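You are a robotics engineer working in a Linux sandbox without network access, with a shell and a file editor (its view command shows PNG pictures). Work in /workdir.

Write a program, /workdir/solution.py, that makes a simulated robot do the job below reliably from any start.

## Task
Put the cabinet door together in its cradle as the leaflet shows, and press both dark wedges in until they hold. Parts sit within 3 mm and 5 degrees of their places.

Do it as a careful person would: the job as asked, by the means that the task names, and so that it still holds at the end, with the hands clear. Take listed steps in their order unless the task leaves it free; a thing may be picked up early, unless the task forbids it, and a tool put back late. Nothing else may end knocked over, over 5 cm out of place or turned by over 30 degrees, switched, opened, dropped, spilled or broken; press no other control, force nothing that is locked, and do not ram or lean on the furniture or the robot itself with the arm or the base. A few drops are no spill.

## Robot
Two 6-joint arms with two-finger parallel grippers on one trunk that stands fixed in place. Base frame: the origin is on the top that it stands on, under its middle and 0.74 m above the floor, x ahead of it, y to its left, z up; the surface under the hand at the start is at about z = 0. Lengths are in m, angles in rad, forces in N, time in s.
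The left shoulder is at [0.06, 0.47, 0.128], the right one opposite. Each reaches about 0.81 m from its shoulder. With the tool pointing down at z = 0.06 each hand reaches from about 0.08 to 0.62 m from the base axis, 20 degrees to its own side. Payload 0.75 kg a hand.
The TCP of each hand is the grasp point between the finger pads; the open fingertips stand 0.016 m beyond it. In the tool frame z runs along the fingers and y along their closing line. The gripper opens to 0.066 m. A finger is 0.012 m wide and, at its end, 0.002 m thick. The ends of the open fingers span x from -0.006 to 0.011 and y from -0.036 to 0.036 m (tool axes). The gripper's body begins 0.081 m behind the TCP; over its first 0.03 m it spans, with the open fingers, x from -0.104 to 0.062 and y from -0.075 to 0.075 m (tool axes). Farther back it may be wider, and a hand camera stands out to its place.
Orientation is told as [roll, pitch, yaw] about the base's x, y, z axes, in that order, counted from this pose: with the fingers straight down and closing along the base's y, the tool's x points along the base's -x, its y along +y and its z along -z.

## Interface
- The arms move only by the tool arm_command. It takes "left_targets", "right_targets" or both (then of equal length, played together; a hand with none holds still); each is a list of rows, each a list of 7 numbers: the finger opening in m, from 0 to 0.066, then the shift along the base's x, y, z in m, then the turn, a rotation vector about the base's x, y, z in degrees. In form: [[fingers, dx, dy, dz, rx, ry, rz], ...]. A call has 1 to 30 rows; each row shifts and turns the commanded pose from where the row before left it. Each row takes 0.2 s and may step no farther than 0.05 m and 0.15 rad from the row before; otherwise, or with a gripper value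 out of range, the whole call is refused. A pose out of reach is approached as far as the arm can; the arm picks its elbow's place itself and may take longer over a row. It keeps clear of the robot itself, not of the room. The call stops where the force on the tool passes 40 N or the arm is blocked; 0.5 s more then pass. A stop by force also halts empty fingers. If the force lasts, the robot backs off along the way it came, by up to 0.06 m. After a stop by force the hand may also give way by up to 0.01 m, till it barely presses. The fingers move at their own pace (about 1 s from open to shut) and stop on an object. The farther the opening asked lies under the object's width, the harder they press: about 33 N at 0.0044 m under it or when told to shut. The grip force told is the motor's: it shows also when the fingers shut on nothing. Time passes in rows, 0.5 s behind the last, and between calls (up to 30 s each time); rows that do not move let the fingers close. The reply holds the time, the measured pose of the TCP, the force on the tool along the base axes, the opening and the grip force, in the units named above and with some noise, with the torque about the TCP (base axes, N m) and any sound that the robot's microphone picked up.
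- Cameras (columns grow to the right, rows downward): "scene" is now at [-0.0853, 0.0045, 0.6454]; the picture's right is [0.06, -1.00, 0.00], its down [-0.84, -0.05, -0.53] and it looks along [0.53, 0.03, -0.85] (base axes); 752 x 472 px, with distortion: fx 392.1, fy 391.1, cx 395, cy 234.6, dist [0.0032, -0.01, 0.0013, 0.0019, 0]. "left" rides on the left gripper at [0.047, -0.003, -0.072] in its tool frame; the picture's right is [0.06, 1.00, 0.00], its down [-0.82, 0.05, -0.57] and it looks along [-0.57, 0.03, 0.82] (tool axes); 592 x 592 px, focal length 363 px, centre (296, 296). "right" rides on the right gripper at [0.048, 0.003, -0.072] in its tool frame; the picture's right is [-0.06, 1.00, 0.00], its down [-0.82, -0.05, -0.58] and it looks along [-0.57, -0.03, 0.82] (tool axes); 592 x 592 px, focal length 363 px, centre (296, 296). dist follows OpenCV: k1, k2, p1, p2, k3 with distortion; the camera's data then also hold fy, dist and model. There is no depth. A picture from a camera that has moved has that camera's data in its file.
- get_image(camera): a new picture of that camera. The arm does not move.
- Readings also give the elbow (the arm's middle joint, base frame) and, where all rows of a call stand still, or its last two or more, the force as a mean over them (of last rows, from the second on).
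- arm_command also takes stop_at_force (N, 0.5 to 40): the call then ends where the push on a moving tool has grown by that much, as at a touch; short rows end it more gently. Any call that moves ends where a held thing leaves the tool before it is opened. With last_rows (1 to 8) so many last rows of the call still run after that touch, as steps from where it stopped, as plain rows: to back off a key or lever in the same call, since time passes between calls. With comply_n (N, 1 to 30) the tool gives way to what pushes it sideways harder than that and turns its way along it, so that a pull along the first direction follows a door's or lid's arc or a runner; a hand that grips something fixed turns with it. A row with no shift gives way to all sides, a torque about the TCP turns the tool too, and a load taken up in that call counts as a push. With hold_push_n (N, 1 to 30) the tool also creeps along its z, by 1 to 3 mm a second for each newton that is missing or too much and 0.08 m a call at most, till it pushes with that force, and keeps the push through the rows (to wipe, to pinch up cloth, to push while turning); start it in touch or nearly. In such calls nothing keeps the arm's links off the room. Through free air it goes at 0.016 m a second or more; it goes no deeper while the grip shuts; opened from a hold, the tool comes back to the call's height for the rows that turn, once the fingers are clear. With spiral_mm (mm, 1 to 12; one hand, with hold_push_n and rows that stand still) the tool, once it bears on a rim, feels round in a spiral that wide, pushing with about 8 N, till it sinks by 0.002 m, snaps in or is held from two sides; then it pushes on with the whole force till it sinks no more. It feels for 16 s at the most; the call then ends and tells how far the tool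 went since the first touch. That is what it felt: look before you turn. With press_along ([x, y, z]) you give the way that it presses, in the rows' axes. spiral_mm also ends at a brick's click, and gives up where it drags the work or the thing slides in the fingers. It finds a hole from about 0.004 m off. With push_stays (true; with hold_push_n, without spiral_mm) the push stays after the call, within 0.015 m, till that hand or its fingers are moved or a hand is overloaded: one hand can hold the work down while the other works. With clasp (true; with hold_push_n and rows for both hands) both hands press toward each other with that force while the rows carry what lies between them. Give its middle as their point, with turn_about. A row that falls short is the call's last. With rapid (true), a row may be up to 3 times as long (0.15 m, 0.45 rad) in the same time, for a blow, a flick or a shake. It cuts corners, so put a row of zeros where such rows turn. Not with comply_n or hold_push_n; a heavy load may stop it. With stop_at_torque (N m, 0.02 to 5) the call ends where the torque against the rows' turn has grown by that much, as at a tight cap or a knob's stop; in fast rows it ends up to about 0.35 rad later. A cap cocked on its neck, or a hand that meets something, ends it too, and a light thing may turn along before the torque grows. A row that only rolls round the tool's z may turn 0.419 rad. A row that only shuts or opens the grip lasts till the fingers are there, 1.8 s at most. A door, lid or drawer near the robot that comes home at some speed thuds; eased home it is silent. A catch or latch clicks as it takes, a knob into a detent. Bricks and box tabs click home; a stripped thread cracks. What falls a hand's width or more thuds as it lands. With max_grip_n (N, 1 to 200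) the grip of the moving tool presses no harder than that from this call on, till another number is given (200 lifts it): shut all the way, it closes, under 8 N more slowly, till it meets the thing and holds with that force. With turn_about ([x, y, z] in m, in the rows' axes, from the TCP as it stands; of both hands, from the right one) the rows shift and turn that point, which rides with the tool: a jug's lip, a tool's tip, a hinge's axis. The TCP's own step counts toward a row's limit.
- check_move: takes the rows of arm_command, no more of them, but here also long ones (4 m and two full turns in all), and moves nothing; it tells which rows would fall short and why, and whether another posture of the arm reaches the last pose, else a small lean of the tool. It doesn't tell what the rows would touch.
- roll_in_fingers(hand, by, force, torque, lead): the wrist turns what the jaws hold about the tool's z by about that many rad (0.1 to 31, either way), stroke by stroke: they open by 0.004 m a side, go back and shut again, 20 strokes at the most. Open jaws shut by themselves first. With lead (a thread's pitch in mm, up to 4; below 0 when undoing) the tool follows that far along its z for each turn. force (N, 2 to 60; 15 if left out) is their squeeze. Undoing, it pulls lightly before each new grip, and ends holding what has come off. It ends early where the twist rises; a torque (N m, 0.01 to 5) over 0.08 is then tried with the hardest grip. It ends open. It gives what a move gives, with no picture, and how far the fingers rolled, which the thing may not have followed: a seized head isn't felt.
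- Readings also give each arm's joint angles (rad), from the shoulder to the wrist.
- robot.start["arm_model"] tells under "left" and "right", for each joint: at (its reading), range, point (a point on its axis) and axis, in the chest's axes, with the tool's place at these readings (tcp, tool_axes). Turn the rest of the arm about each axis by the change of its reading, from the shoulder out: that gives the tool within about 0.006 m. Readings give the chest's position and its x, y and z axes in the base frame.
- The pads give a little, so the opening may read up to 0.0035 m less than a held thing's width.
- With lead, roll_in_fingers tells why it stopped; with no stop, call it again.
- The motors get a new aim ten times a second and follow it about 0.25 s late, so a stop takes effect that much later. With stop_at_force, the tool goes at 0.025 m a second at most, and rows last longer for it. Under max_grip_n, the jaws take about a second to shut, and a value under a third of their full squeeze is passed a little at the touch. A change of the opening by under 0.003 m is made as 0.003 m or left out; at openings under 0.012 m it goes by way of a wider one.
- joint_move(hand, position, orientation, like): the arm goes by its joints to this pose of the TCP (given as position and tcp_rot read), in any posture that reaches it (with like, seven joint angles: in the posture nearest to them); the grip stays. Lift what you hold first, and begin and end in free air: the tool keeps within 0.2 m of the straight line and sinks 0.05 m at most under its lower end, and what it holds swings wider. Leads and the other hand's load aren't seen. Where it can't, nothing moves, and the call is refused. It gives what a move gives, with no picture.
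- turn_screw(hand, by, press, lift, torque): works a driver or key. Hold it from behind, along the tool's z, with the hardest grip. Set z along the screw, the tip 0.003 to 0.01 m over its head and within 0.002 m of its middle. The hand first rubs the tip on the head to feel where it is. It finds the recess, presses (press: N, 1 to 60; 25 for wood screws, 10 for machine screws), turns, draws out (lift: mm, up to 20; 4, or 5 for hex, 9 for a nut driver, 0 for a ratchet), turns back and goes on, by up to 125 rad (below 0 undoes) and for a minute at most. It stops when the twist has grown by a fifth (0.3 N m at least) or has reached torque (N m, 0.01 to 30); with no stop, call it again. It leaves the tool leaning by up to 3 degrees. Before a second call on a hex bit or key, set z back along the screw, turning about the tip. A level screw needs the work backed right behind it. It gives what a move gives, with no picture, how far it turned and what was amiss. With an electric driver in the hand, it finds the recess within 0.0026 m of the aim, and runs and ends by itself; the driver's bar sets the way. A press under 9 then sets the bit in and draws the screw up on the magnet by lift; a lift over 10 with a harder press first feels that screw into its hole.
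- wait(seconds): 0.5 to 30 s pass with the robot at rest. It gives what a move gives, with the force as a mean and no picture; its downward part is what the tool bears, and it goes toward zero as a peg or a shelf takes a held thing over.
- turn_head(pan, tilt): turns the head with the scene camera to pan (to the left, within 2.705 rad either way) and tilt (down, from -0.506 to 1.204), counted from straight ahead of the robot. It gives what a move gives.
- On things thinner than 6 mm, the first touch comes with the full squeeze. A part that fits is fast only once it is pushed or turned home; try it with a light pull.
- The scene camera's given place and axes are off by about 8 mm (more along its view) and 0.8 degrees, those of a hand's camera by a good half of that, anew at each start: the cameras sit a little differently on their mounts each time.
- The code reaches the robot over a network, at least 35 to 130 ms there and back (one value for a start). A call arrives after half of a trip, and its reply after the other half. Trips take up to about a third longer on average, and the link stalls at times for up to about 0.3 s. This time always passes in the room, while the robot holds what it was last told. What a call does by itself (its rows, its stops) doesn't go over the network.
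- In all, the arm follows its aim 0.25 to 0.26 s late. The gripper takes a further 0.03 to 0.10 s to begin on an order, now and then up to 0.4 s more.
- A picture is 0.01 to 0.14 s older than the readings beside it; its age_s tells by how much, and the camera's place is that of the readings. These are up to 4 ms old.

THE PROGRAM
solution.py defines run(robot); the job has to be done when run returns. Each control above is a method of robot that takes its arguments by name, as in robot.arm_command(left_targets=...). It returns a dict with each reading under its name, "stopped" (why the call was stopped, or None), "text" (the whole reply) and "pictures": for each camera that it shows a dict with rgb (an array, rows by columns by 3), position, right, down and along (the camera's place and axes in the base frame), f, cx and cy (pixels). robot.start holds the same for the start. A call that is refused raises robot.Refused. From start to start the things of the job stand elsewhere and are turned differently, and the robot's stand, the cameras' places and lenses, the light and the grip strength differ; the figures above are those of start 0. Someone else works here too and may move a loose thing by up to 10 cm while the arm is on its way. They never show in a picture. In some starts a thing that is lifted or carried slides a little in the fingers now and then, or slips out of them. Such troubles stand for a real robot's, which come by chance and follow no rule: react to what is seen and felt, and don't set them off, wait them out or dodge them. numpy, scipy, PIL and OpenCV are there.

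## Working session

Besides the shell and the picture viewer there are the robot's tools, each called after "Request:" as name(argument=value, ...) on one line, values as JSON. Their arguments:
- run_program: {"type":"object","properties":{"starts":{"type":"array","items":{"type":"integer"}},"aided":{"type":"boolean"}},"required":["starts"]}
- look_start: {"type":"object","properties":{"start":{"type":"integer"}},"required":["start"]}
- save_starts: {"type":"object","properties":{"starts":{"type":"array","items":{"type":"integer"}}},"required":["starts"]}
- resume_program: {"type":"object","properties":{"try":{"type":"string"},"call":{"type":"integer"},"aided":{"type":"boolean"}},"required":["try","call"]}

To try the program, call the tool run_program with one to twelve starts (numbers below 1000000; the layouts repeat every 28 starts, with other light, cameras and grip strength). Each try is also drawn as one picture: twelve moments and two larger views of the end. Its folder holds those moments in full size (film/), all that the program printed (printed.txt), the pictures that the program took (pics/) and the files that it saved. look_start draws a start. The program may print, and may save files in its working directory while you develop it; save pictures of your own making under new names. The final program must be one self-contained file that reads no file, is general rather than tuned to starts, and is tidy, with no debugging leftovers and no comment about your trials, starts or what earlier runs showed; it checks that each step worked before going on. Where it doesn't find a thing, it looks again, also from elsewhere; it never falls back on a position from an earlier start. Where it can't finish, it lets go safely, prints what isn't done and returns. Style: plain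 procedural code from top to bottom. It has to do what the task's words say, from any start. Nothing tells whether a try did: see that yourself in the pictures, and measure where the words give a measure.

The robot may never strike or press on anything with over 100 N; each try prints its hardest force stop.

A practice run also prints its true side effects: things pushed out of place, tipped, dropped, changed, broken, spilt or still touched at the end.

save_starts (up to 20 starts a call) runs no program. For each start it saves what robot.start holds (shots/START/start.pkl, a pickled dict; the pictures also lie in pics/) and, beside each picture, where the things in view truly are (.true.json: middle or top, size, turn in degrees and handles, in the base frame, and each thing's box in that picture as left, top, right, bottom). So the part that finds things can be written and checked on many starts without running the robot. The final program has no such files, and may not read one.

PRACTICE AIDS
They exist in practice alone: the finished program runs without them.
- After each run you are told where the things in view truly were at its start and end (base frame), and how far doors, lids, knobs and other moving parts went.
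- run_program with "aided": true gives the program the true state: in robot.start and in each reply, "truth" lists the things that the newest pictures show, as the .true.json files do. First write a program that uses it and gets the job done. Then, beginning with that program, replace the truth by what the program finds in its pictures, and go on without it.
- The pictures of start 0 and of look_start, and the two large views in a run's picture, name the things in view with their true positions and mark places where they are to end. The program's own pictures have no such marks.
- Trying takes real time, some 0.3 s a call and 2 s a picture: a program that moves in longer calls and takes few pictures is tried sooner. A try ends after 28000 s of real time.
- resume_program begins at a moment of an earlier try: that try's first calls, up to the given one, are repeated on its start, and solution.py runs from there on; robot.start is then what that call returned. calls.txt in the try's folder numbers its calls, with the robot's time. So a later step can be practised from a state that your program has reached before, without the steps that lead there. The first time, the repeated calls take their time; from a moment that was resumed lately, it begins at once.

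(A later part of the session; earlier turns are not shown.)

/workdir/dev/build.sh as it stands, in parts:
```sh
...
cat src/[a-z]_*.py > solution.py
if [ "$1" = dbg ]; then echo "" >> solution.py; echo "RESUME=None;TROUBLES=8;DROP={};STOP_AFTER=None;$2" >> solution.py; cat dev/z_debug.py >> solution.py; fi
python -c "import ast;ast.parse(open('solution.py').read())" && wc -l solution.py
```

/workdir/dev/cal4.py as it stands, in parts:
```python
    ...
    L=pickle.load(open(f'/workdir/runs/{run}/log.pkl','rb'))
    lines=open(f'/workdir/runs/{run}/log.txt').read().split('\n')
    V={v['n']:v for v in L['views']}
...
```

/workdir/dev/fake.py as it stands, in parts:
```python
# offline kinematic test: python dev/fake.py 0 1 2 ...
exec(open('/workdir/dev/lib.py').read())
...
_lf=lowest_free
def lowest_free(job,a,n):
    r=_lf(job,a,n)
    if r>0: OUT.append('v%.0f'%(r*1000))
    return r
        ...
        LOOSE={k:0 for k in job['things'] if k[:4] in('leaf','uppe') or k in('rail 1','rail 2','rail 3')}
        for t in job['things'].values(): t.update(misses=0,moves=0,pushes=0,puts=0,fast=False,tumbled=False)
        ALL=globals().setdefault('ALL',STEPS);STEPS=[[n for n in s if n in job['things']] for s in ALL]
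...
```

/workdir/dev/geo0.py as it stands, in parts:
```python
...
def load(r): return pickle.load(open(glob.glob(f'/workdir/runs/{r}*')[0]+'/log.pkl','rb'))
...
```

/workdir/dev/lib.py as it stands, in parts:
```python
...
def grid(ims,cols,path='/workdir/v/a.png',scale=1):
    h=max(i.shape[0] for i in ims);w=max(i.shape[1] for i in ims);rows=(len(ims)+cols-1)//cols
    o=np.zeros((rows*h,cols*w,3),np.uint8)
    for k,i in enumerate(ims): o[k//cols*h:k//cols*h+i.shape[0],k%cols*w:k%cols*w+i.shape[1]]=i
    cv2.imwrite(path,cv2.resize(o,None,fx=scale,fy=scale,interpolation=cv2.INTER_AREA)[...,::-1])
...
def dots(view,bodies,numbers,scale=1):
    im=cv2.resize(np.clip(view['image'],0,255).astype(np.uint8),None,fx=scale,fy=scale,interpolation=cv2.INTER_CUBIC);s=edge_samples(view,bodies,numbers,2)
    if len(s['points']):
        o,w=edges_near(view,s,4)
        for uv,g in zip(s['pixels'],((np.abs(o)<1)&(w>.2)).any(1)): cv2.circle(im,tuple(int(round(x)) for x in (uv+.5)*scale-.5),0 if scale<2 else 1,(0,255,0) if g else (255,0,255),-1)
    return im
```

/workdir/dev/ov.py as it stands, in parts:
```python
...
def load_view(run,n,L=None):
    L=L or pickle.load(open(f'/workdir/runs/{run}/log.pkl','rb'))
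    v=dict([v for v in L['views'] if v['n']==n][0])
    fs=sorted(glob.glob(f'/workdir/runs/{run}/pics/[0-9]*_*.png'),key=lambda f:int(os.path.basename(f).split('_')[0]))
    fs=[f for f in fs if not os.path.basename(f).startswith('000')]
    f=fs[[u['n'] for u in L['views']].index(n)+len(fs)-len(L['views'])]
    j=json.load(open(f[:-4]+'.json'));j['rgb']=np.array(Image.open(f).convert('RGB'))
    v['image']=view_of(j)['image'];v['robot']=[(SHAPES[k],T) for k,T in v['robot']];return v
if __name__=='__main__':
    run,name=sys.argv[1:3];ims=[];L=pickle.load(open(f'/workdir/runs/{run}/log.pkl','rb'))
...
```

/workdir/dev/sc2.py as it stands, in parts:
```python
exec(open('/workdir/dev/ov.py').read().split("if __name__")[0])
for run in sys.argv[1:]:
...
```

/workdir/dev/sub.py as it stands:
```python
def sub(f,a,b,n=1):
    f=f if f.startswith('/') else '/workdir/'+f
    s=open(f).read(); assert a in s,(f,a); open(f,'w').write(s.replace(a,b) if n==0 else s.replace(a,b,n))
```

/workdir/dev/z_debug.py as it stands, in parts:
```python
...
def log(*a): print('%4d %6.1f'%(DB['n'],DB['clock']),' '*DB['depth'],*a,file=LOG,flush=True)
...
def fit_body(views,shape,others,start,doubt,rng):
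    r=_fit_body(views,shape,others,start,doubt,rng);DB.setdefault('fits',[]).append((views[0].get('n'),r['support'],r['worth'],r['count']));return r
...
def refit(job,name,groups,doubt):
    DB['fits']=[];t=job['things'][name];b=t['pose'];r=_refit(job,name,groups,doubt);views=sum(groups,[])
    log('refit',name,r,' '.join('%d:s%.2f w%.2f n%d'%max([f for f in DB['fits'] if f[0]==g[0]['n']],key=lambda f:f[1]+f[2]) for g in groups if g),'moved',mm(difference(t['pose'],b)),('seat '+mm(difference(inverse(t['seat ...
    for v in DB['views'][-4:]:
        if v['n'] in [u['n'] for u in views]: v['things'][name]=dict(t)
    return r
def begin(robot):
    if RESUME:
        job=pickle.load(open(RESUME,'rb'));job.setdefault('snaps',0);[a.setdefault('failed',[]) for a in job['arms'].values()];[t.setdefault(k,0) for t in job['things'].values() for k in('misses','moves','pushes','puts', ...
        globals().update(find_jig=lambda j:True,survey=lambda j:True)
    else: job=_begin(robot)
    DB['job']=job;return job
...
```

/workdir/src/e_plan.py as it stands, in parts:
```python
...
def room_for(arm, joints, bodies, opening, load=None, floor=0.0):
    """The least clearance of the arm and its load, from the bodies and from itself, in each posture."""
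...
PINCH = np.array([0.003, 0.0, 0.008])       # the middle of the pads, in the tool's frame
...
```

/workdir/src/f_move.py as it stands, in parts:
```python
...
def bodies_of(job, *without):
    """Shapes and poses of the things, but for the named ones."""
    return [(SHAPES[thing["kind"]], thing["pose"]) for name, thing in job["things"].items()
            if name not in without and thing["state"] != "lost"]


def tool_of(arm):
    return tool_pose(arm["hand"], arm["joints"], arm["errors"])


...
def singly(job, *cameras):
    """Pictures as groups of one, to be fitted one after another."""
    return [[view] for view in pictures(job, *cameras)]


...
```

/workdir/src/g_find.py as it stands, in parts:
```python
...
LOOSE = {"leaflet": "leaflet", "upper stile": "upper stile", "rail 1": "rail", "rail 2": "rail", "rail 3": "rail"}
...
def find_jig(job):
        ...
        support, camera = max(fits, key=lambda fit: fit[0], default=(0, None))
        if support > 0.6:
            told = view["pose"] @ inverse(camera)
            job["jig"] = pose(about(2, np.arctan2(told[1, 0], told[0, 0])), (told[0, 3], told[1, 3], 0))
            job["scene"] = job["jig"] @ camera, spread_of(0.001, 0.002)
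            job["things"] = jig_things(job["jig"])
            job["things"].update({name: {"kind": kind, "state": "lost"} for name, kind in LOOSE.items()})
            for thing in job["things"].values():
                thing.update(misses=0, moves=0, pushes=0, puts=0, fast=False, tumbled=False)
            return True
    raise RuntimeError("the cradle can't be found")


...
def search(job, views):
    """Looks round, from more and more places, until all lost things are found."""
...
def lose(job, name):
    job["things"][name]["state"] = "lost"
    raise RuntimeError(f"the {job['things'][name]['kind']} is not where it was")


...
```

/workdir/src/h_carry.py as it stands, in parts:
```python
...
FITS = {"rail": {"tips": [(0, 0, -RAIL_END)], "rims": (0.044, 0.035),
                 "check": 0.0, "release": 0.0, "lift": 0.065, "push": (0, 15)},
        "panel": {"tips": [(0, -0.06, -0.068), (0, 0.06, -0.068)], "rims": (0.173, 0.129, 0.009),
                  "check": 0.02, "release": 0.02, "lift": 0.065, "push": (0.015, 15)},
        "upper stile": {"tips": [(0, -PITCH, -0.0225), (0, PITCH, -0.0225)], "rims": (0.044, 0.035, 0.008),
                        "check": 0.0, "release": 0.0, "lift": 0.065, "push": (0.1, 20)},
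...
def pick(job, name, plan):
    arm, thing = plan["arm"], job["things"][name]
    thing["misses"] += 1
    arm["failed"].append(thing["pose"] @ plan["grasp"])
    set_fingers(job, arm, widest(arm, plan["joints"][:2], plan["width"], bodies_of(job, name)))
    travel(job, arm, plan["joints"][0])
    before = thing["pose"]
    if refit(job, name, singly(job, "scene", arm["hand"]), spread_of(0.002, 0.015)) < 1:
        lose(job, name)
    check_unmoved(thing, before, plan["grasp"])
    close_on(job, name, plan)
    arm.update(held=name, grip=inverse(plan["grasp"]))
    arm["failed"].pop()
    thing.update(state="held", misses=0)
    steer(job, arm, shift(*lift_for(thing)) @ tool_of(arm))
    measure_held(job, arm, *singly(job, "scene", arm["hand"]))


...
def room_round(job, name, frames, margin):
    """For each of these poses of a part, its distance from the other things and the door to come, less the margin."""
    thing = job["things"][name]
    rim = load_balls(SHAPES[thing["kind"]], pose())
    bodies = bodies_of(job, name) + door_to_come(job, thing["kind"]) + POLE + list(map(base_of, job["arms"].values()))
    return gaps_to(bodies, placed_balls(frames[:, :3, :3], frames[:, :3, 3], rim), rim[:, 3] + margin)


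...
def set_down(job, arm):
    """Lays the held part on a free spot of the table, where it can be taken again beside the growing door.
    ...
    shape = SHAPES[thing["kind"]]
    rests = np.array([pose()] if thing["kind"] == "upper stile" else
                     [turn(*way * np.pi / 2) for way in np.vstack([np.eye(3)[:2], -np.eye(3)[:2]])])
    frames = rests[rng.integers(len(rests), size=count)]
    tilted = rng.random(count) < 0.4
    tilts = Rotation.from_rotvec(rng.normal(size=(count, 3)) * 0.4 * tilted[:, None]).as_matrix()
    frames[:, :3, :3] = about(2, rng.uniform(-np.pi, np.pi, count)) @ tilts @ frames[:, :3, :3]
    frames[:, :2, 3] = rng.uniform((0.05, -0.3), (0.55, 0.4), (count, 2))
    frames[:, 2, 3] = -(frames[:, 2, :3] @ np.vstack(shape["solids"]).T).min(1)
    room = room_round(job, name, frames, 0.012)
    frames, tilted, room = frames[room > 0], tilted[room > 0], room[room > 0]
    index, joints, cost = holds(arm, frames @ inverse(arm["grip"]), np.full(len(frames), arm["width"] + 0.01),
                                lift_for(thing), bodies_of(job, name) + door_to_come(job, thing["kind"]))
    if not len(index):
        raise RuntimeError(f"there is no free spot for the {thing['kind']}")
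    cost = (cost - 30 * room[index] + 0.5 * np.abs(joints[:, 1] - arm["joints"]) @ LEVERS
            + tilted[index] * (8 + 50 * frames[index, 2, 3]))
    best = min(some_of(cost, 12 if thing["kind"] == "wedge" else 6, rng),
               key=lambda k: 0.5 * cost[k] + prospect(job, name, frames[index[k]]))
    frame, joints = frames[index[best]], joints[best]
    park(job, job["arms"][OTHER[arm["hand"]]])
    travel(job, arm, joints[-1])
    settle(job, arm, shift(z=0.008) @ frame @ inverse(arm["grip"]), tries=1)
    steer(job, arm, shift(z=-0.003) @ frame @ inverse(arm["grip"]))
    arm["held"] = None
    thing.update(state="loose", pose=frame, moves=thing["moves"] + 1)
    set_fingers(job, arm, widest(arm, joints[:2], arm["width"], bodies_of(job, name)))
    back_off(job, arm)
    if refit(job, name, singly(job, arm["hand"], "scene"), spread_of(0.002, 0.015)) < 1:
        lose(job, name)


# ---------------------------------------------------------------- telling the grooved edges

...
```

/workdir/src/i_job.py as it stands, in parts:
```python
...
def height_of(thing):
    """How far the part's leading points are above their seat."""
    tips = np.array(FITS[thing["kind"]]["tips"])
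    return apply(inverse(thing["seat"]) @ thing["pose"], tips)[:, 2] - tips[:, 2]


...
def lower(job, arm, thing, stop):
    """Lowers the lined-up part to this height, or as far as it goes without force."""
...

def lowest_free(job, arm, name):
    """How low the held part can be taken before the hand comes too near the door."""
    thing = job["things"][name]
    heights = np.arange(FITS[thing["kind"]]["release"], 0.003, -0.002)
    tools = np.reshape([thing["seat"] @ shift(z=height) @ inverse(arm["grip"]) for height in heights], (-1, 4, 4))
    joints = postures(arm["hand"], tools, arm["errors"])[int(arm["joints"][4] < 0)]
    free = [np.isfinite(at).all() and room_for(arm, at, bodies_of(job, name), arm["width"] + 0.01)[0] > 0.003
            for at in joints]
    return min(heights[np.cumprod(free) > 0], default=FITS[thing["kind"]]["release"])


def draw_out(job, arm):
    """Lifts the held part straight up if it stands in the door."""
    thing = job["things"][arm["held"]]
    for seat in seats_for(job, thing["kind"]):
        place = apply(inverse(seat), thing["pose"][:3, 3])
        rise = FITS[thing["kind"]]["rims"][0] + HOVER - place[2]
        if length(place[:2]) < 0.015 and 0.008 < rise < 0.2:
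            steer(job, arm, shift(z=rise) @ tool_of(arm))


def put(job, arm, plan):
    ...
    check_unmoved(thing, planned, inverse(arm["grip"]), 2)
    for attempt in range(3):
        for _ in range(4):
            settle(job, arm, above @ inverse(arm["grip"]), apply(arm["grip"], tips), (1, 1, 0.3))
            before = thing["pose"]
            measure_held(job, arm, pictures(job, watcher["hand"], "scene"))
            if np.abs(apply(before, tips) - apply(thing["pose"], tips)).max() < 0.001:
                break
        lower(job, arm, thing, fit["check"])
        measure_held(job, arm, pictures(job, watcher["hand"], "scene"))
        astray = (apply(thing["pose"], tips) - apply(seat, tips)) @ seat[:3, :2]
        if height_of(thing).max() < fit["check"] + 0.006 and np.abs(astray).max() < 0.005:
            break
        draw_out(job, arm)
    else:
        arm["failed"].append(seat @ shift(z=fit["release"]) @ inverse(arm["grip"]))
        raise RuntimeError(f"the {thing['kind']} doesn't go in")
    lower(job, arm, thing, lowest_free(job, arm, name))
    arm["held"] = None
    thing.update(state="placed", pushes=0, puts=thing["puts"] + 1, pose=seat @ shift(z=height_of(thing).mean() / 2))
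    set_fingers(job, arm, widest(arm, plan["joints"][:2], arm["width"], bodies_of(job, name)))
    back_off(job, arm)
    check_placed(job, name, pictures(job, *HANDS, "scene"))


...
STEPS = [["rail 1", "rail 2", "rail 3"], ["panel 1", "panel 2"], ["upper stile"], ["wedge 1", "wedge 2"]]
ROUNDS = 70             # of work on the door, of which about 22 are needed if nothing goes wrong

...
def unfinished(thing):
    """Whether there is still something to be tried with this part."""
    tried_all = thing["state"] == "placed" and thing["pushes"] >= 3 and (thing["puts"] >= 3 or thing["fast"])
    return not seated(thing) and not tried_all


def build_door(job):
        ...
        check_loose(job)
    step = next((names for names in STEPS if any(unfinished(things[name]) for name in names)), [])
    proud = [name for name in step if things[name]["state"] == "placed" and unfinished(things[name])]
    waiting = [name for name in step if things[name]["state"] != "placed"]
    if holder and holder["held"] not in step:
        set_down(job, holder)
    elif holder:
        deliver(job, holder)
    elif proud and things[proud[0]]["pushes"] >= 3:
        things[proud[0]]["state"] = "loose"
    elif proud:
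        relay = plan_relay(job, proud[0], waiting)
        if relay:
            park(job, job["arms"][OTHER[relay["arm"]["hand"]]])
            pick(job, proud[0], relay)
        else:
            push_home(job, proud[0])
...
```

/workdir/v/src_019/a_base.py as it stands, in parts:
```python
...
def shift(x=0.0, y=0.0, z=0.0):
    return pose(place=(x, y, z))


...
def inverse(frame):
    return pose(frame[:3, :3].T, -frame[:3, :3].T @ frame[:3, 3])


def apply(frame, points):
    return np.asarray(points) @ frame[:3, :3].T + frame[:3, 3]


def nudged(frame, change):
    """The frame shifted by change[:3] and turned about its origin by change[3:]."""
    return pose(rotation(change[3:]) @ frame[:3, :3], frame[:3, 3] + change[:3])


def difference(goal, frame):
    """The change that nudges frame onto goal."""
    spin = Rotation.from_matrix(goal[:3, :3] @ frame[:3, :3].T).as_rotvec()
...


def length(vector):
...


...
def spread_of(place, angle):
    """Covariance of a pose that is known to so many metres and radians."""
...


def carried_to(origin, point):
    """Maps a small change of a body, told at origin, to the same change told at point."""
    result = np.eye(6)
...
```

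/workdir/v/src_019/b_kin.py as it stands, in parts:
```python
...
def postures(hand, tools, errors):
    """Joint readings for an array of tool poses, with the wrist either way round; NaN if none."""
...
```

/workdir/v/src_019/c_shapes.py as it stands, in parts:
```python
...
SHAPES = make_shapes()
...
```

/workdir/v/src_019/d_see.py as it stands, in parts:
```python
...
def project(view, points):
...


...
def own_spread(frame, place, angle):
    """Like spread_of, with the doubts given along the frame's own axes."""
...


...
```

```bash
cd /workdir; export OMP_NUM_THREADS=1 OPENBLAS_NUM_THREADS=1; cat > /tmp/p2.py <<'EOF'
exec(open('/workdir/dev/sub.py').read())
# 6 set_down
sub('src/h_carry.py','''    frames[:, 2, 3] = -(frames[:, 2, :3] @ np.vstack(shape["solids"]).T).min(1)
    room = room_round(job, name, frames, 0.012)
    frames, tilted, room = frames[room > 0], tilted[room > 0], room[room > 0]
''','''    drop = rng.choice([0, 0, 0, 0, 0.004, 0.008, 0.014, 0.025], count)
    frames[:, 2, 3] = drop - (frames[:, 2, :3] @ np.vstack(shape["solids"]).T).min(1)
    room = room_round(job, name, frames, 0.012)
    frames, tilted, drop, room = (part[room > 0] for part in (frames, tilted, drop, room))
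''')
sub('src/h_carry.py','''            + tilted[index] * (8 + 50 * frames[index, 2, 3]))''','''            + tilted[index] * (8 + 50 * frames[index, 2, 3]) + 700 * drop[index])''')
sub('src/h_carry.py','''    frame, joints = frames[index[best]], joints[best]
''','''    frame, joints, falls = frames[index[best]], joints[best], tilted[index[best]] or drop[index[best]] > 0
''')
sub('src/h_carry.py','''    thing.update(state="loose", pose=frame, moves=thing["moves"] + 1)
''','''    thing.update(state="loose", pose=frame, moves=thing["moves"] + 1, tumbled=thing["tumbled"] or falls)
''')
sub('src/h_carry.py','''    if refit(job, name, singly(job, arm["hand"], "scene"), spread_of(0.002, 0.015)) < 1:
        lose(job, name)


# ---------------------------------------------------------------- telling''','''    if falls or refit(job, name, singly(job, arm["hand"], "scene"), spread_of(0.002, 0.015)) < 1:
        lose(job, name)


# ---------------------------------------------------------------- telling''')
# 3 repeated troubles
sub('src/i_job.py','''    draw_out(job, arm)
    if thing["kind"] == "rail" or (thing["kind"] == "upper stile" and thing["tumbled"]):''','''    thing["tries"] += 1
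    draw_out(job, arm)
    if thing["tries"] > 4:
        thing.update(kind=LOOSE.get(name, thing["kind"]), tumbled=True)
        return set_down(job, arm)
    if thing["kind"] == "rail" or (thing["kind"] == "upper stile" and thing["tumbled"]):''')
sub('src/h_carry.py','thing.update(state="held", misses=0)','thing.update(state="held", misses=0, tries=0)',0)
sub('src/g_find.py','thing.update(misses=0, moves=0, pushes=0, puts=0,','thing.update(misses=0, moves=0, tries=0, pushes=0, puts=0,')
sub('dev/fake.py','t.update(misses=0,moves=0,','t.update(tries=0,misses=0,moves=0,')
sub('dev/z_debug.py',"for k in('misses',","for k in('tries','misses',")
# 8 put
s=open('/workdir/src/i_job.py').read()
a=s.index('def lowest_free');b=s.index('def draw_out')
s=s[:a]+'''def hand_room(job, arm, height, opening):
    """The clearance that the arm would have with its part at this height over the seat."""
    tool = job["things"][arm["held"]]["seat"] @ shift(z=height) @ inverse(arm["grip"])
    joints = postures(arm["hand"], tool, arm["errors"])[int(arm["joints"][4] < 0)]
    return room_for(arm, joints, bodies_of(job, arm["held"]), opening)[0] if np.isfinite(joints).all() else -1


def lowest_free(job, arm):
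    """How low the held part can be taken before the hand comes too near the door."""
    height = FITS[job["things"][arm["held"]]["kind"]]["release"]
    while height > 0.005 and hand_room(job, arm, height - 0.002, arm["width"] + 0.01) > 0.003:
        height -= 0.002
    return height


'''+s[b:]
open('/workdir/src/i_job.py','w').write(s)
sub('src/i_job.py','''        lower(job, arm, thing, fit["check"])
''','''        if hand_room(job, arm, fit["release"], arm["width"]) < -0.001:
            raise RuntimeError(f"the {thing['kind']} has turned too far in the hand")
        lower(job, arm, thing, fit["check"])
''')
sub('src/i_job.py','np.abs(astray).max() < 0.005:','np.abs(astray).max() < 0.008:')
sub('src/i_job.py','''    lower(job, arm, thing, lowest_free(job, arm, name))
''','''    thing["pose"] = seat @ shift(z=height_of(thing).mean())
    arm["grip"] = inverse(tool_of(arm)) @ thing["pose"]
    lower(job, arm, thing, lowest_free(job, arm))
''')
sub('dev/fake.py','''def lowest_free(job,a,n):
    r=_lf(job,a,n)''','''def lowest_free(job,a):
    r=_lf(job,a)''')
# re-pick after two pushes
sub('src/i_job.py','thing["pushes"] >= 3 and (thing["puts"] >= 3 or thing["fast"])','thing["pushes"] >= PUSHES and (thing["puts"] >= 4 or thing["fast"])')
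sub('src/i_job.py','things[proud[0]]["pushes"] >= 3:','things[proud[0]]["pushes"] >= PUSHES:')
sub('src/i_job.py','''ROUNDS = 70 ''','''PUSHES = 2              # on a part that stands proud, before it is taken out and put in anew
ROUNDS = 70 ''')
EOF
python3 /tmp/p2.py; cat dev/lib.py dev/fk.sh; grep -h "push_home" runs/019*/log.txt | awk '{print $4,$5}' | sort | uniq -c; grep -n "refit wedge\|find\|pick\|TROUBLE" runs/019_start24/log.txt | sed -n '/wedge/,$p' | cut -c1-210 | head -90
```

```text
import sys,pickle,glob,json,time,os
SRC=sorted(glob.glob('/workdir/src/[a-z]_*.py'))
for f in SRC: exec(compile(open(f).read(),f,'exec'),globals())
np.set_printoptions(precision=3,suppress=True,linewidth=200)
def grid(ims,cols,path='/workdir/v/a.png',scale=1):
    h=max(i.shape[0] for i in ims);w=max(i.shape[1] for i in ims);rows=(len(ims)+cols-1)//cols
    o=np.zeros((rows*h,cols*w,3),np.uint8)
    for k,i in enumerate(ims): o[k//cols*h:k//cols*h+i.shape[0],k%cols*w:k%cols*w+i.shape[1]]=i
    cv2.imwrite(path,cv2.resize(o,None,fx=scale,fy=scale,interpolation=cv2.INTER_AREA)[...,::-1])
def truth_of(st): return json.load(open(f'/workdir/shots/{st}/pics/000_scene.true.json'))['things']
def cradle_of(truth):
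    low=[t for t in truth if t['name']=='lower stile']
    c=low[0]['centre'] if low else np.round(np.mean([t['centre'] for t in truth if 'panel' in t['name']],0)-[.051,-.33,0],3)
    return shift(c[0],c[1])
def true_bodies(truth):
    C=cradle_of(truth);b={k:(SHAPES[k],C@shift(*v)) for k,v in JIG.items()}
    for i,t in enumerate(truth):
        k={'upper stile':'upper stile','end rail':'rail','middle rail':'rail','raised panel':'panel','dark wedge':'wedge','door leaflet':'leaflet'}.get(t['name'])
        R=rotation([0,0,np.radians(t['yaw']+90)])@rotation([0,np.radians(t['tilt'] if t['tilt']>5 else 0),0]);c=list(t['centre'])
        if k=='leaflet': c[2]=0
        if k: b[k+str(i)]=(SHAPES[k],pose(R,c))
    return b
def outline(im,C,f,c,bodies,col=(0,255,0)):
    for sh,T in bodies:
        for s in sh['solids']:
            X=apply(inverse(C)@T,s)
            if (X[:,2]<.005).any(): continue
            cv2.polylines(im,[cv2.convexHull(np.clip((X[:,:2]/X[:,2:]*f+c),-3000,3000).astype(np.int32))],True,col,1)
    return im
def dots(view,bodies,numbers,scale=1):
    im=cv2.resize(np.clip(view['image'],0,255).astype(np.uint8),None,fx=scale,fy=scale,interpolation=cv2.INTER_CUBIC);s=edge_samples(view,bodies,numbers,2)
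    if len(s['points']):
        o,w=edges_near(view,s,4)
        for uv,g in zip(s['pixels'],((np.abs(o)<1)&(w>.2)).any(1)): cv2.circle(im,tuple(int(round(x)) for x in (uv+.5)*scale-.5),0 if scale<2 else 1,(0,255,0) if g else (255,0,255),-1)
    return im
#!/bin/bash
# fk.sh "a b c" "d e f"
cd /workdir; export OMP_NUM_THREADS=1 OPENBLAS_NUM_THREADS=1
(timeout 570 python dev/fake.py $1 > v/f1.txt 2>&1 &  timeout 570 python dev/fake.py $2 > v/f2.txt 2>&1; wait); cat v/f1.txt v/f2.txt | sed -E 's/\| cpu ([0-9]+).*/|\1/; s/ 14 pen-?0.00//; s/ -?0\.[0-9][0-9] ([0-9.]+)\]/ \1]/g' | cut -c1-330 | tail -n 45
     12 wedge 1
     19 wedge 2
500: 563  648.0   pick wedge 1 right clx ap[ 0.  -0.4 -0.9] pin[ 0  0 14] cost 0.3
503: 570  661.5    refit wedge 1 1 569:s0.00 w0.00 n0 570:s0.92 w0.81 n36 moved [0.2 -0.2 -0.5|-0.0 -0.2 -0.1] [ 186.27 -358.12   27.47]
521: 584  674.6    refit wedge 1 1 583:s0.00 w0.00 n0 584:s0.94 w0.78 n45 moved [0.3 -2.0 -1.7|-1.1 -0.1 0.1] [ 185.25 -359.01   68.36]
527: 598  691.0    refit wedge 1 1 596:s0.84 w0.75 n34 594:s0.88 w0.71 n47 moved [-0.7 -1.6 1.4|-1.3 0.1 -0.3] seat [2.1 2.7 43.8|1.4 0.0 -0.2]
538: 607  698.4    refit wedge 1 1 606:s0.90 w0.66 n47 moved [-0.1 -0.1 0.1|-0.1 -0.0 -0.1] seat [-1.0 -0.3 33.9|-0.5 0.3 -0.0]
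550: 616  712.6    refit wedge 1 1 615:s0.90 w0.70 n39 moved [0.1 0.5 0.1|0.4 -0.1 -0.1] seat [0.1 0.1 18.0|-0.4 0.3 0.1]
559: 624  719.0     refit wedge 1 1 622:s0.93 w0.74 n71 moved [0.2 -0.4 -0.3|0.3 0.0 0.1] seat [-0.2 0.4 0.9|-0.3 -0.0 0.1]
565: 637  739.5    refit wedge 1 1 634:s0.83 w0.62 n39 moved [0.0 0.3 0.4|1.5 0.7 -0.1] seat [-0.0 -0.3 1.4|-1.5 -0.7 -0.1]
591: 657  757.5    refit wedge 1 1 655:s0.80 w0.60 n37 moved [0.3 0.3 -0.7|1.1 0.1 -0.1] seat [-0.3 -0.3 -0.0|-1.1 -0.1 -0.1]
594: 664  766.7   pick wedge 2 right clx ap[-0.  -0.6 -0.8] pin[ 0  0 14] cost 0.4
597: 672  778.5    refit wedge 2 1 671:s0.00 w0.00 n0 672:s0.89 w0.72 n34 moved [-0.1 0.5 1.4|-0.2 -0.0 0.7] [ 186.   -401.44   29.39]
615: 686  791.8    refit wedge 2 1 685:s0.00 w0.00 n0 686:s0.71 w0.64 n11 moved [-0.8 3.4 10.4|1.3 -0.0 -0.0] [ 184.53 -398.54   81.8 ]
626: 698  834.2    refit wedge 2 0 697:s0.40 w0.26 n39 698:s0.00 w0.00 n0 moved [0.0 0.0 0.0|0.0 0.0 0.0] [  62.05 -221.92   20.92]
627: 698  834.2  TROUBLE the wedge is not where it was
633: 714  855.9  find 
634: 714  855.9   find wedge
639: 716  857.8   pick wedge 2 right clx ap[ 0.  -0.9  0.4] pin[  0   3 -14] cost 2.7
642: 724  869.3    refit wedge 2 1 723:s0.81 w0.51 n13 724:s0.94 w0.52 n46 moved [0.5 -0.5 -0.4|0.0 -0.0 -0.1] [  62.45 -219.79    3.7 ]
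660: 738  882.4    refit wedge 2 1 737:s0.00 w0.00 n0 738:s0.86 w0.68 n32 moved [1.2 0.5 0.3|0.1 -0.2 -0.1] [  63.91 -225.03   45.85]
665: 745  891.0    refit wedge 2 1 744:s0.76 w0.66 n30 745:s0.70 w0.54 n7 moved [0.1 -0.3 -0.3|0.1 -0.1 0.1] [236.77  54.56 429.45]
667: 749  895.5    refit wedge 2 1 749:s0.71 w0.56 n46 moved [1.2 0.2 -3.2|0.4 0.1 0.3] [238.63  54.47 427.15]
685: 764  909.5    refit wedge 2 1 763:s0.61 w0.66 n20 764:s0.71 w0.62 n18 moved [0.8 -1.4 -1.5|0.3 -0.1 0.6] [238.87  54.26 430.19]
690: 778  925.8    refit wedge 2 1 776:s0.85 w0.73 n36 774:s0.64 w0.45 n52 moved [0.6 -2.6 -3.3|9.9 4.6 0.3] seat [0.1 -1.9 39.9|10.0 4.5 0.4]
701: 787  934.2    refit wedge 2 1 786:s0.67 w0.43 n60 moved [-0.5 -0.1 1.5|-0.1 0.2 -0.0] seat [-1.0 1.1 34.8|-0.1 0.3 -0.1]
711: 795  941.1    refit wedge 2 1 794:s0.75 w0.46 n54 moved [0.4 -1.0 2.2|-8.0 -3.0 -0.1] seat [-0.4 -0.4 35.7|-7.9 -2.6 -0.2]
722: 804  949.2    refit wedge 2 1 803:s0.68 w0.49 n53 moved [-0.1 0.0 -0.3|0.0 -0.1 0.0] seat [1.7 0.7 33.0|0.4 -0.0 0.0]
736: 814  967.9    refit wedge 2 1 813:s0.67 w0.54 n52 moved [0.1 2.1 -0.6|1.6 -0.3 0.1] seat [1.1 1.6 27.6|0.5 -0.8 0.2]
748: 824  977.0    refit wedge 2 1 823:s0.78 w0.53 n55 moved [-0.3 0.3 2.2|0.5 -0.1 0.0] seat [0.3 1.0 36.3|0.3 -0.1 0.0]
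758: 832  983.8    refit wedge 2 1 831:s0.76 w0.52 n55 moved [0.5 -0.5 0.2|0.2 -0.2 0.0] seat [0.4 0.5 36.3|0.4 0.1 0.3]
772: 842 1002.3    refit wedge 2 1 841:s0.73 w0.53 n52 moved [-0.3 1.6 0.9|1.9 -0.3 0.0] seat [-0.3 1.1 30.8|1.2 -0.7 -0.1]
784: 852 1011.1    refit wedge 2 1 851:s0.77 w0.56 n54 moved [-0.0 -0.1 -7.3|0.7 -0.9 0.1] seat [1.0 -0.7 27.6|0.2 -1.1 0.0]
791: 857 1014.6    refit wedge 2 1 856:s0.70 w0.53 n58 moved [0.1 0.5 -0.4|0.0 -0.0 0.0] seat [0.7 0.6 33.5|-0.1 0.1 0.1]
804: 867 1029.9    refit wedge 2 1 866:s0.71 w0.57 n46 moved [0.0 1.0 4.8|5.3 -0.2 -0.2] seat [-1.2 1.0 25.7|4.7 -0.6 -0.3]
806: 868 1031.6  TROUBLE the wedge doesn't go in
812: 881 1044.6    refit wedge 2 1 879:s0.81 w0.75 n33 877:s0.82 w0.68 n76 moved [-0.0 1.1 0.7|2.4 0.5 0.4] seat [-0.1 1.6 43.0|2.3 0.6 0.2]
823: 890 1052.1    refit wedge 2 1 889:s0.78 w0.62 n77 moved [-0.3 0.4 -1.7|1.2 0.3 0.2] seat [0.3 1.3 31.0|1.3 0.1 0.2]
833: 898 1058.9    refit wedge 2 1 897:s0.81 w0.64 n78 moved [0.1 0.2 0.1|0.4 0.0 0.2] seat [1.0 0.0 34.0|0.8 0.1 0.5]
848: 909 1078.2    refit wedge 2 1 908:s0.86 w0.68 n67 moved [0.0 -0.5 0.5|-0.1 0.0 0.2] seat [-0.8 -1.2 25.0|-1.3 -0.6 0.4]
859: 918 1086.0    refit wedge 2 1 917:s0.81 w0.63 n76 moved [-0.2 1.0 0.1|0.7 -0.1 0.2] seat [1.0 0.7 36.5|0.6 -0.0 0.4]
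869: 926 1092.7    refit wedge 2 1 925:s0.84 w0.69 n74 moved [0.2 -0.4 0.2|0.1 -0.0 0.2] seat [0.3 -0.5 35.8|0.6 0.4 0.2]
884: 937 1112.0    refit wedge 2 1 936:s0.90 w0.70 n59 moved [0.2 -0.2 0.4|-0.2 0.0 0.2] seat [0.4 -1.0 23.0|-1.1 -0.5 0.0]
900: 949 1132.2     refit wedge 2 1 947:s0.73 w0.55 n63 moved [0.5 1.0 -16.8|-0.9 0.1 0.2] seat [0.5 1.0 -5.6|-0.9 0.1 0.2]
906: 961 1147.5    refit wedge 2 1 958:s0.67 w0.46 n46 moved [0.5 1.3 -6.7|-1.1 0.0 0.1] seat [0.5 1.3 -6.7|-1.1 0.0 0.1]
928: 978 1163.0    refit wedge 2 1 976:s0.64 w0.45 n47 moved [0.3 1.3 -6.9|-1.0 -0.0 0.1] seat [0.3 1.3 -6.9|-1.0 -0.0 0.1]
934: 987 1173.3    refit wedge 2 1 984:s0.63 w0.46 n56 moved [0.4 1.0 -5.5|-0.9 -0.0 0.2] seat [0.4 1.0 -5.5|-0.9 -0.0 0.2]
958:1006 1190.7    refit wedge 2 1 1004:s0.60 w0.42 n52 moved [0.2 1.0 -6.1|-1.1 -0.1 0.1] seat [0.2 1.0 -6.1|-1.1 -0.1 0.1]
964:1015 1200.6    refit wedge 2 1 1012:s0.65 w0.48 n46 moved [0.2 1.1 -5.9|-0.8 -0.1 0.1] seat [0.2 1.1 -5.9|-0.8 -0.1 0.1]
988:1034 1217.9    refit wedge 2 1 1032:s0.64 w0.52 n50 moved [0.4 1.5 -7.0|-1.1 -0.0 0.0] seat [0.4 1.5 -7.0|-1.1 -0.0 0.0]
1009:1064 1289.2   pick wedge 2 left clx ap[ 0.  -0.9 -0.5] pin[ 0  0 19] cost 1.1
1012:1070 1297.9    refit wedge 2 1 1069:s0.00 w0.00 n0 1070:s0.61 w0.54 n38 moved [-0.6 -1.7 11.3|-1.8 1.7 0.6] seat [1.0 -1.1 5.6|-1.8 1.6 0.6]
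1013:1070 1297.9  TROUBLE the wedge has shifted
1016:1074 1302.9   pick wedge 2 left clx ap[ 0.  -0.1 -1. ] pin[ 0  0 17] cost 0.4
1019:1079 1311.8    refit wedge 2 0 1078:s0.00 w0.00 n0 1079:s0.43 w0.46 n20 moved [0.0 0.0 0.0|0.0 0.0 0.0] seat [1.0 -1.1 5.6|-1.8 1.6 0.6]
1020:1079 1311.8  TROUBLE the wedge is not where it was
1028:1098 1336.3   pick wedge 2 left clx ap[ 0.  -0.9 -0.4] pin[ 0  0 19] cost 2.4
1031:1105 1345.9    refit wedge 2 1 1104:s0.00 w0.00 n0 1105:s0.62 w0.48 n31 moved [0.7 -3.1 4.6|0.2 0.1 -0.0] seat [0.9 -2.1 -1.0|0.1 0.6 0.1]
1046:1116 1356.7    refit wedge 2 1 1115:s0.00 w0.00 n0 1116:s0.74 w0.64 n40 moved [1.3 31.5 22.5|26.0 2.9 -0.8] seat [1.4 29.4 63.6|26.2 3.3 -0.7]
1049:1116 1356.7  TROUBLE there is no free spot for the wedge
1052:1116 1356.7  TROUBLE there is no free spot for the wedge
1055:1116 1356.7  TROUBLE there is no free spot for the wedge
1058:1116 1356.7  TROUBLE there is no free spot for the wedge
1061:1116 1356.7  TROUBLE there is no free spot for the wedge
1064:1116 1356.7  TROUBLE there is no free spot for the wedge
1067:1116 1356.7  TROUBLE there is no free spot for the wedge
1070:1116 1356.7  TROUBLE there is no free spot for the wedge
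1073:1116 1356.7  TROUBLE there is no free spot for the wedge
```

```bash
cd /workdir; export OMP_NUM_THREADS=1 OPENBLAS_NUM_THREADS=1; cat > dev/rf.py <<'EOF'
# replay in-hand refits: rf.py RUN:line-n ...   prints the result of each scale
import sys,re
ARGS=sys.argv[1:];sys.argv=sys.argv[:1]
src=open('/workdir/dev/ov.py').read().split("if __name__")[0];exec(src)
def mm(d): return '[%s|%s]'%(' '.join('%.1f'%x for x in d[:3]*1000),' '.join('%.1f'%x for x in np.degrees(d[3:])))
def case(run,n,L=None):
    L=L or pickle.load(open(f'/workdir/runs/{run}/log.pkl','rb'))
    l=[l for l in open(f'/workdir/runs/{run}/log.txt') if l.split()[0]==str(n) and ' refit ' in l][0]
    name=re.search(r'refit (\w+ \w+) ',l).group(1);ns=[int(x) for x in re.findall(r'(\d+):s',l)]
    mv=np.array(re.search(r'moved \[(.*?)\]',l).group(1).replace('|',' ').split(),float)*np.r_[[.001]*3,[np.pi/180]*3]
    V=[load_view(run,k,L) for k in ns];v=max(V,key=lambda v:v['n']);T={k:dict(t) for k,t in v['things'].items()}
    T[name]['pose']=nudged(T[name]['pose'],-mv)
    tools=[F for s,F in v['robot'] if s is SHAPES['gripper']];tool=min(tools,key=lambda F:length(apply(F,PINCH)-T[name]['pose'][:3,3]))
    return name,V,T,tool,l
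if __name__=='__main__':
  ims=[]
  for a in ARGS:
    run,n=a.split(':');name,V,T,tool,l=case(run,n);print(a,l[13:150].strip())
    t=T[name];carry=carried_to(apply(tool,PINCH),t['pose'][:3,3]);sh=SHAPES[t['kind']];others=bodies_of({'things':T},name)
    doubt=carry@own_spread(tool,np.array([0.003,0.0015,0.003]),np.array([0.015,0.04,0.015]))@carry.T
    v=V[-1];rng=np.random.default_rng(0)
    for scale in (1,3,3,6,10):
        f=fit_body([v],sh,others,t['pose'],doubt*scale**2,rng)
        if scale>1: f=fit_body([v],sh,others,f['pose'],doubt,rng)
        print('   ',scale,'s%.2f w%.2f n%d'%(f['support'],f['worth'],f['count']),mm(difference(f['pose'],t['pose'])))
        if scale==1: P=f['pose']
    B=[(sh,P)]+others;px,d=project(v,apply(P,sh['points']));c=(px.min(0)+px.max(0))/2;r=max(np.ptp(px,axis=0).max()/2+30,40);s=200/r;S=int(np.ceil(s))
    ims.append(cv2.warpAffine(dots(v,B,[0],S),np.array([[s/S,0,200-s*c[0]],[0,s/S,200-s*c[1]]]),(400,400)))
  grid(ims,min(len(ims),4))
EOF
ls runs | tr '\n' ' '; python3 dev/rf.py 019_start24:686 019_start4:891 019_start5:741 019_start5:1072 015_start34:597 017_start34:804 019_start24:584 019_start24:1116
```

```text
002_start1 004_start1 005_start1 006_start1 007_start13 008_start1 008_start13 008_start14 008_start20 008_start6 008_start8 009_start1 009_start13 009_start20 009_start6 010_start1 010_start13 011_start1 011_start13 012_start1 012_start13 013_start1 013_start13 013_start20 013_start6 014_start22 014_start29 014_start34 014_start41 015_start20 015_start27 015_start29 015_start34 016_start34 017_start34 018_start34 019_start0 019_start10 019_start12 019_start17 019_start19 019_start23 019_start24 019_start3 019_start4 019_start5 019_start7 019_start9 019_start24:686 refit wedge 2 1 685:s0.00 w0.00 n0 686:s0.71 w0.64 n11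 moved [-0.8 3.4 10.4|1.3 -0.0 -0.0] [ 184.53 -398.54   81.8 ]
    1 s0.36 w0.49 n8 [-0.0 2.6 -0.1|1.4 0.0 0.0]
    3 s0.67 w0.59 n15 [-0.8 3.4 10.3|1.3 -0.0 -0.1]
    3 s0.72 w0.61 n15 [-0.8 3.4 10.4|1.3 -0.0 -0.1]
    6 s0.72 w0.61 n15 [-0.8 3.4 10.6|1.3 -0.1 -0.2]
    10 s0.72 w0.62 n15 [-0.8 3.4 10.4|1.2 -0.1 0.2]
019_start4:891 refit wedge 2 1 890:s0.00 w0.00 n0 891:s0.68 w0.57 n16 moved [0.7 6.0 17.3|0.0 0.1 0.3] seat [1.8 9.6 60.3|-3.3 0.1 0.5]
    1 s0.52 w0.45 n18 [-0.2 1.3 3.4|4.9 0.1 0.0]
    3 s0.68 w0.57 n16 [-1.0 6.0 17.3|0.0 0.0 0.2]
    3 s0.68 w0.57 n16 [0.7 6.0 17.3|0.0 0.1 0.3]
    6 s0.56 w0.41 n24 [-1.8 2.4 6.8|3.8 1.5 -1.1]
    10 s0.52 w0.45 n18 [-0.4 1.3 3.6|4.9 0.4 0.1]
019_start5:741 refit wedge 1 1 740:s0.00 w0.00 n0 741:s0.82 w0.69 n25 moved [-0.6 -1.6 9.1|0.4 0.1 -0.2] [ 242.65 -244.95   37.11]
    1 s0.85 w0.62 n24 [0.0 -0.4 0.8|-0.1 0.0 0.0]
    3 s0.87 w0.69 n20 [-0.3 -0.1 1.2|0.9 0.7 0.2]
    3 s0.87 w0.69 n20 [-0.3 -0.1 1.3|1.0 0.7 0.2]
    6 s0.82 w0.67 n25 [-0.6 -4.2 5.9|-7.8 0.6 -0.8]
    10 s0.59 w0.51 n41 [1.1 -6.3 8.8|-12.1 -3.9 -0.6]
019_start5:1072 refit wedge 2 1 1071:s0.79 w0.55 n16 1072:s0.70 w0.55 n7 moved [-0.6 8.7 -6.9|13.6 -0.0 0.3] seat [2.8 -6.2 36.2|-14.9 -0.1 0.4]
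    1 s0.50 w0.34 n17 [0.1 -2.6 1.7|-4.0 0.0 -0.0]
    3 s0.30 w0.22 n24 [3.1 -3.3 3.5|-3.3 -0.3 0.3]
    3 s0.27 w0.17 n27 [-0.8 -3.4 4.0|-3.0 -0.0 0.2]
    6 s0.20 w0.12 n27 [-1.3 -0.3 0.0|0.0 -0.0 0.0]
    10 s0.27 w0.16 n23 [-1.3 -0.3 -0.0|0.1 -0.0 0.0]
015_start34:597 refit wedge 1 1 596:s0.00 w0.00 n0 597:s0.69 w0.56 n32 moved [0.5 4.6 -18.4|-19.2 -0.2 -0.7] [ 203.14 -302.49   53.78]
    1 s0.56 w0.39 n13 [0.2 1.6 -0.8|1.1 -0.1 0.0]
    3 s0.44 w0.36 n38 [0.8 -4.4 4.6|-7.6 -0.1 -0.2]
    3 s0.38 w0.31 n36 [-0.9 -4.2 3.9|-7.8 0.0 -0.2]
    6 s0.64 w0.47 n30 [0.5 4.5 -18.2|-19.1 -0.3 -0.7]
    10 s0.67 w0.56 n33 [0.3 7.0 -24.3|-22.6 -0.8 -1.3]
017_start34:804 refit wedge 1 1 803:s0.62 w0.50 n21 804:s0.50 w0.76 n5 moved [-0.9 -3.5 7.1|0.5 -0.5 0.3] [290.33  30.89 414.29]
    1 s0.50 w0.72 n5 [-1.2 -1.0 2.2|0.2 -0.1 0.1]
    3 s0.50 w0.78 n5 [-1.2 -1.1 2.2|0.6 -0.2 0.3]
    3 s0.62 w0.76 n10 [-1.3 -1.5 2.3|2.0 -0.5 0.9]
    6 s0.69 w0.78 n10 [-1.3 -1.6 2.3|2.2 -0.6 1.3]
    10 s0.50 w0.78 n5 [-1.2 -1.1 2.2|0.5 -0.2 0.4]
019_start24:584 refit wedge 1 1 583:s0.00 w0.00 n0 584:s0.94 w0.78 n45 moved [0.3 -2.0 -1.7|-1.1 -0.1 0.1] [ 185.25 -359.01   68.36]
    1 s0.92 w0.77 n33 [0.3 -2.1 -1.8|-1.0 -0.1 0.0]
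    3 s0.92 w0.75 n33 [0.3 -3.1 -2.6|-0.0 -0.2 0.1]
    3 s0.92 w0.76 n33 [0.3 -3.0 -2.5|-0.1 -0.2 0.2]
    6 s0.94 w0.78 n45 [0.3 -3.0 -2.5|-0.1 -0.2 0.2]
    10 s0.94 w0.78 n45 [0.3 -3.1 -2.6|-0.0 -0.2 0.2]
019_start24:1116 refit wedge 2 1 1115:s0.00 w0.00 n0 1116:s0.74 w0.64 n40 moved [1.3 31.5 22.5|26.0 2.9 -0.8] seat [1.4 29.4 63.6|26.2 3.3 -0.7]
    1 s0.18 w0.14 n30 [0.8 4.3 -3.8|-0.1 -0.1 -0.0]
    3 s0.66 w0.52 n38 [-0.8 8.3 3.0|-4.5 3.7 -1.1]
    3 s0.62 w0.50 n39 [-0.9 9.6 1.5|2.9 3.6 -1.2]
    6 s0.32 w0.28 n38 [1.0 13.3 -8.1|3.4 -1.3 -1.5]
    10 s0.26 w0.21 n31 [0.7 4.4 -3.6|-0.1 -0.1 -0.0]
```

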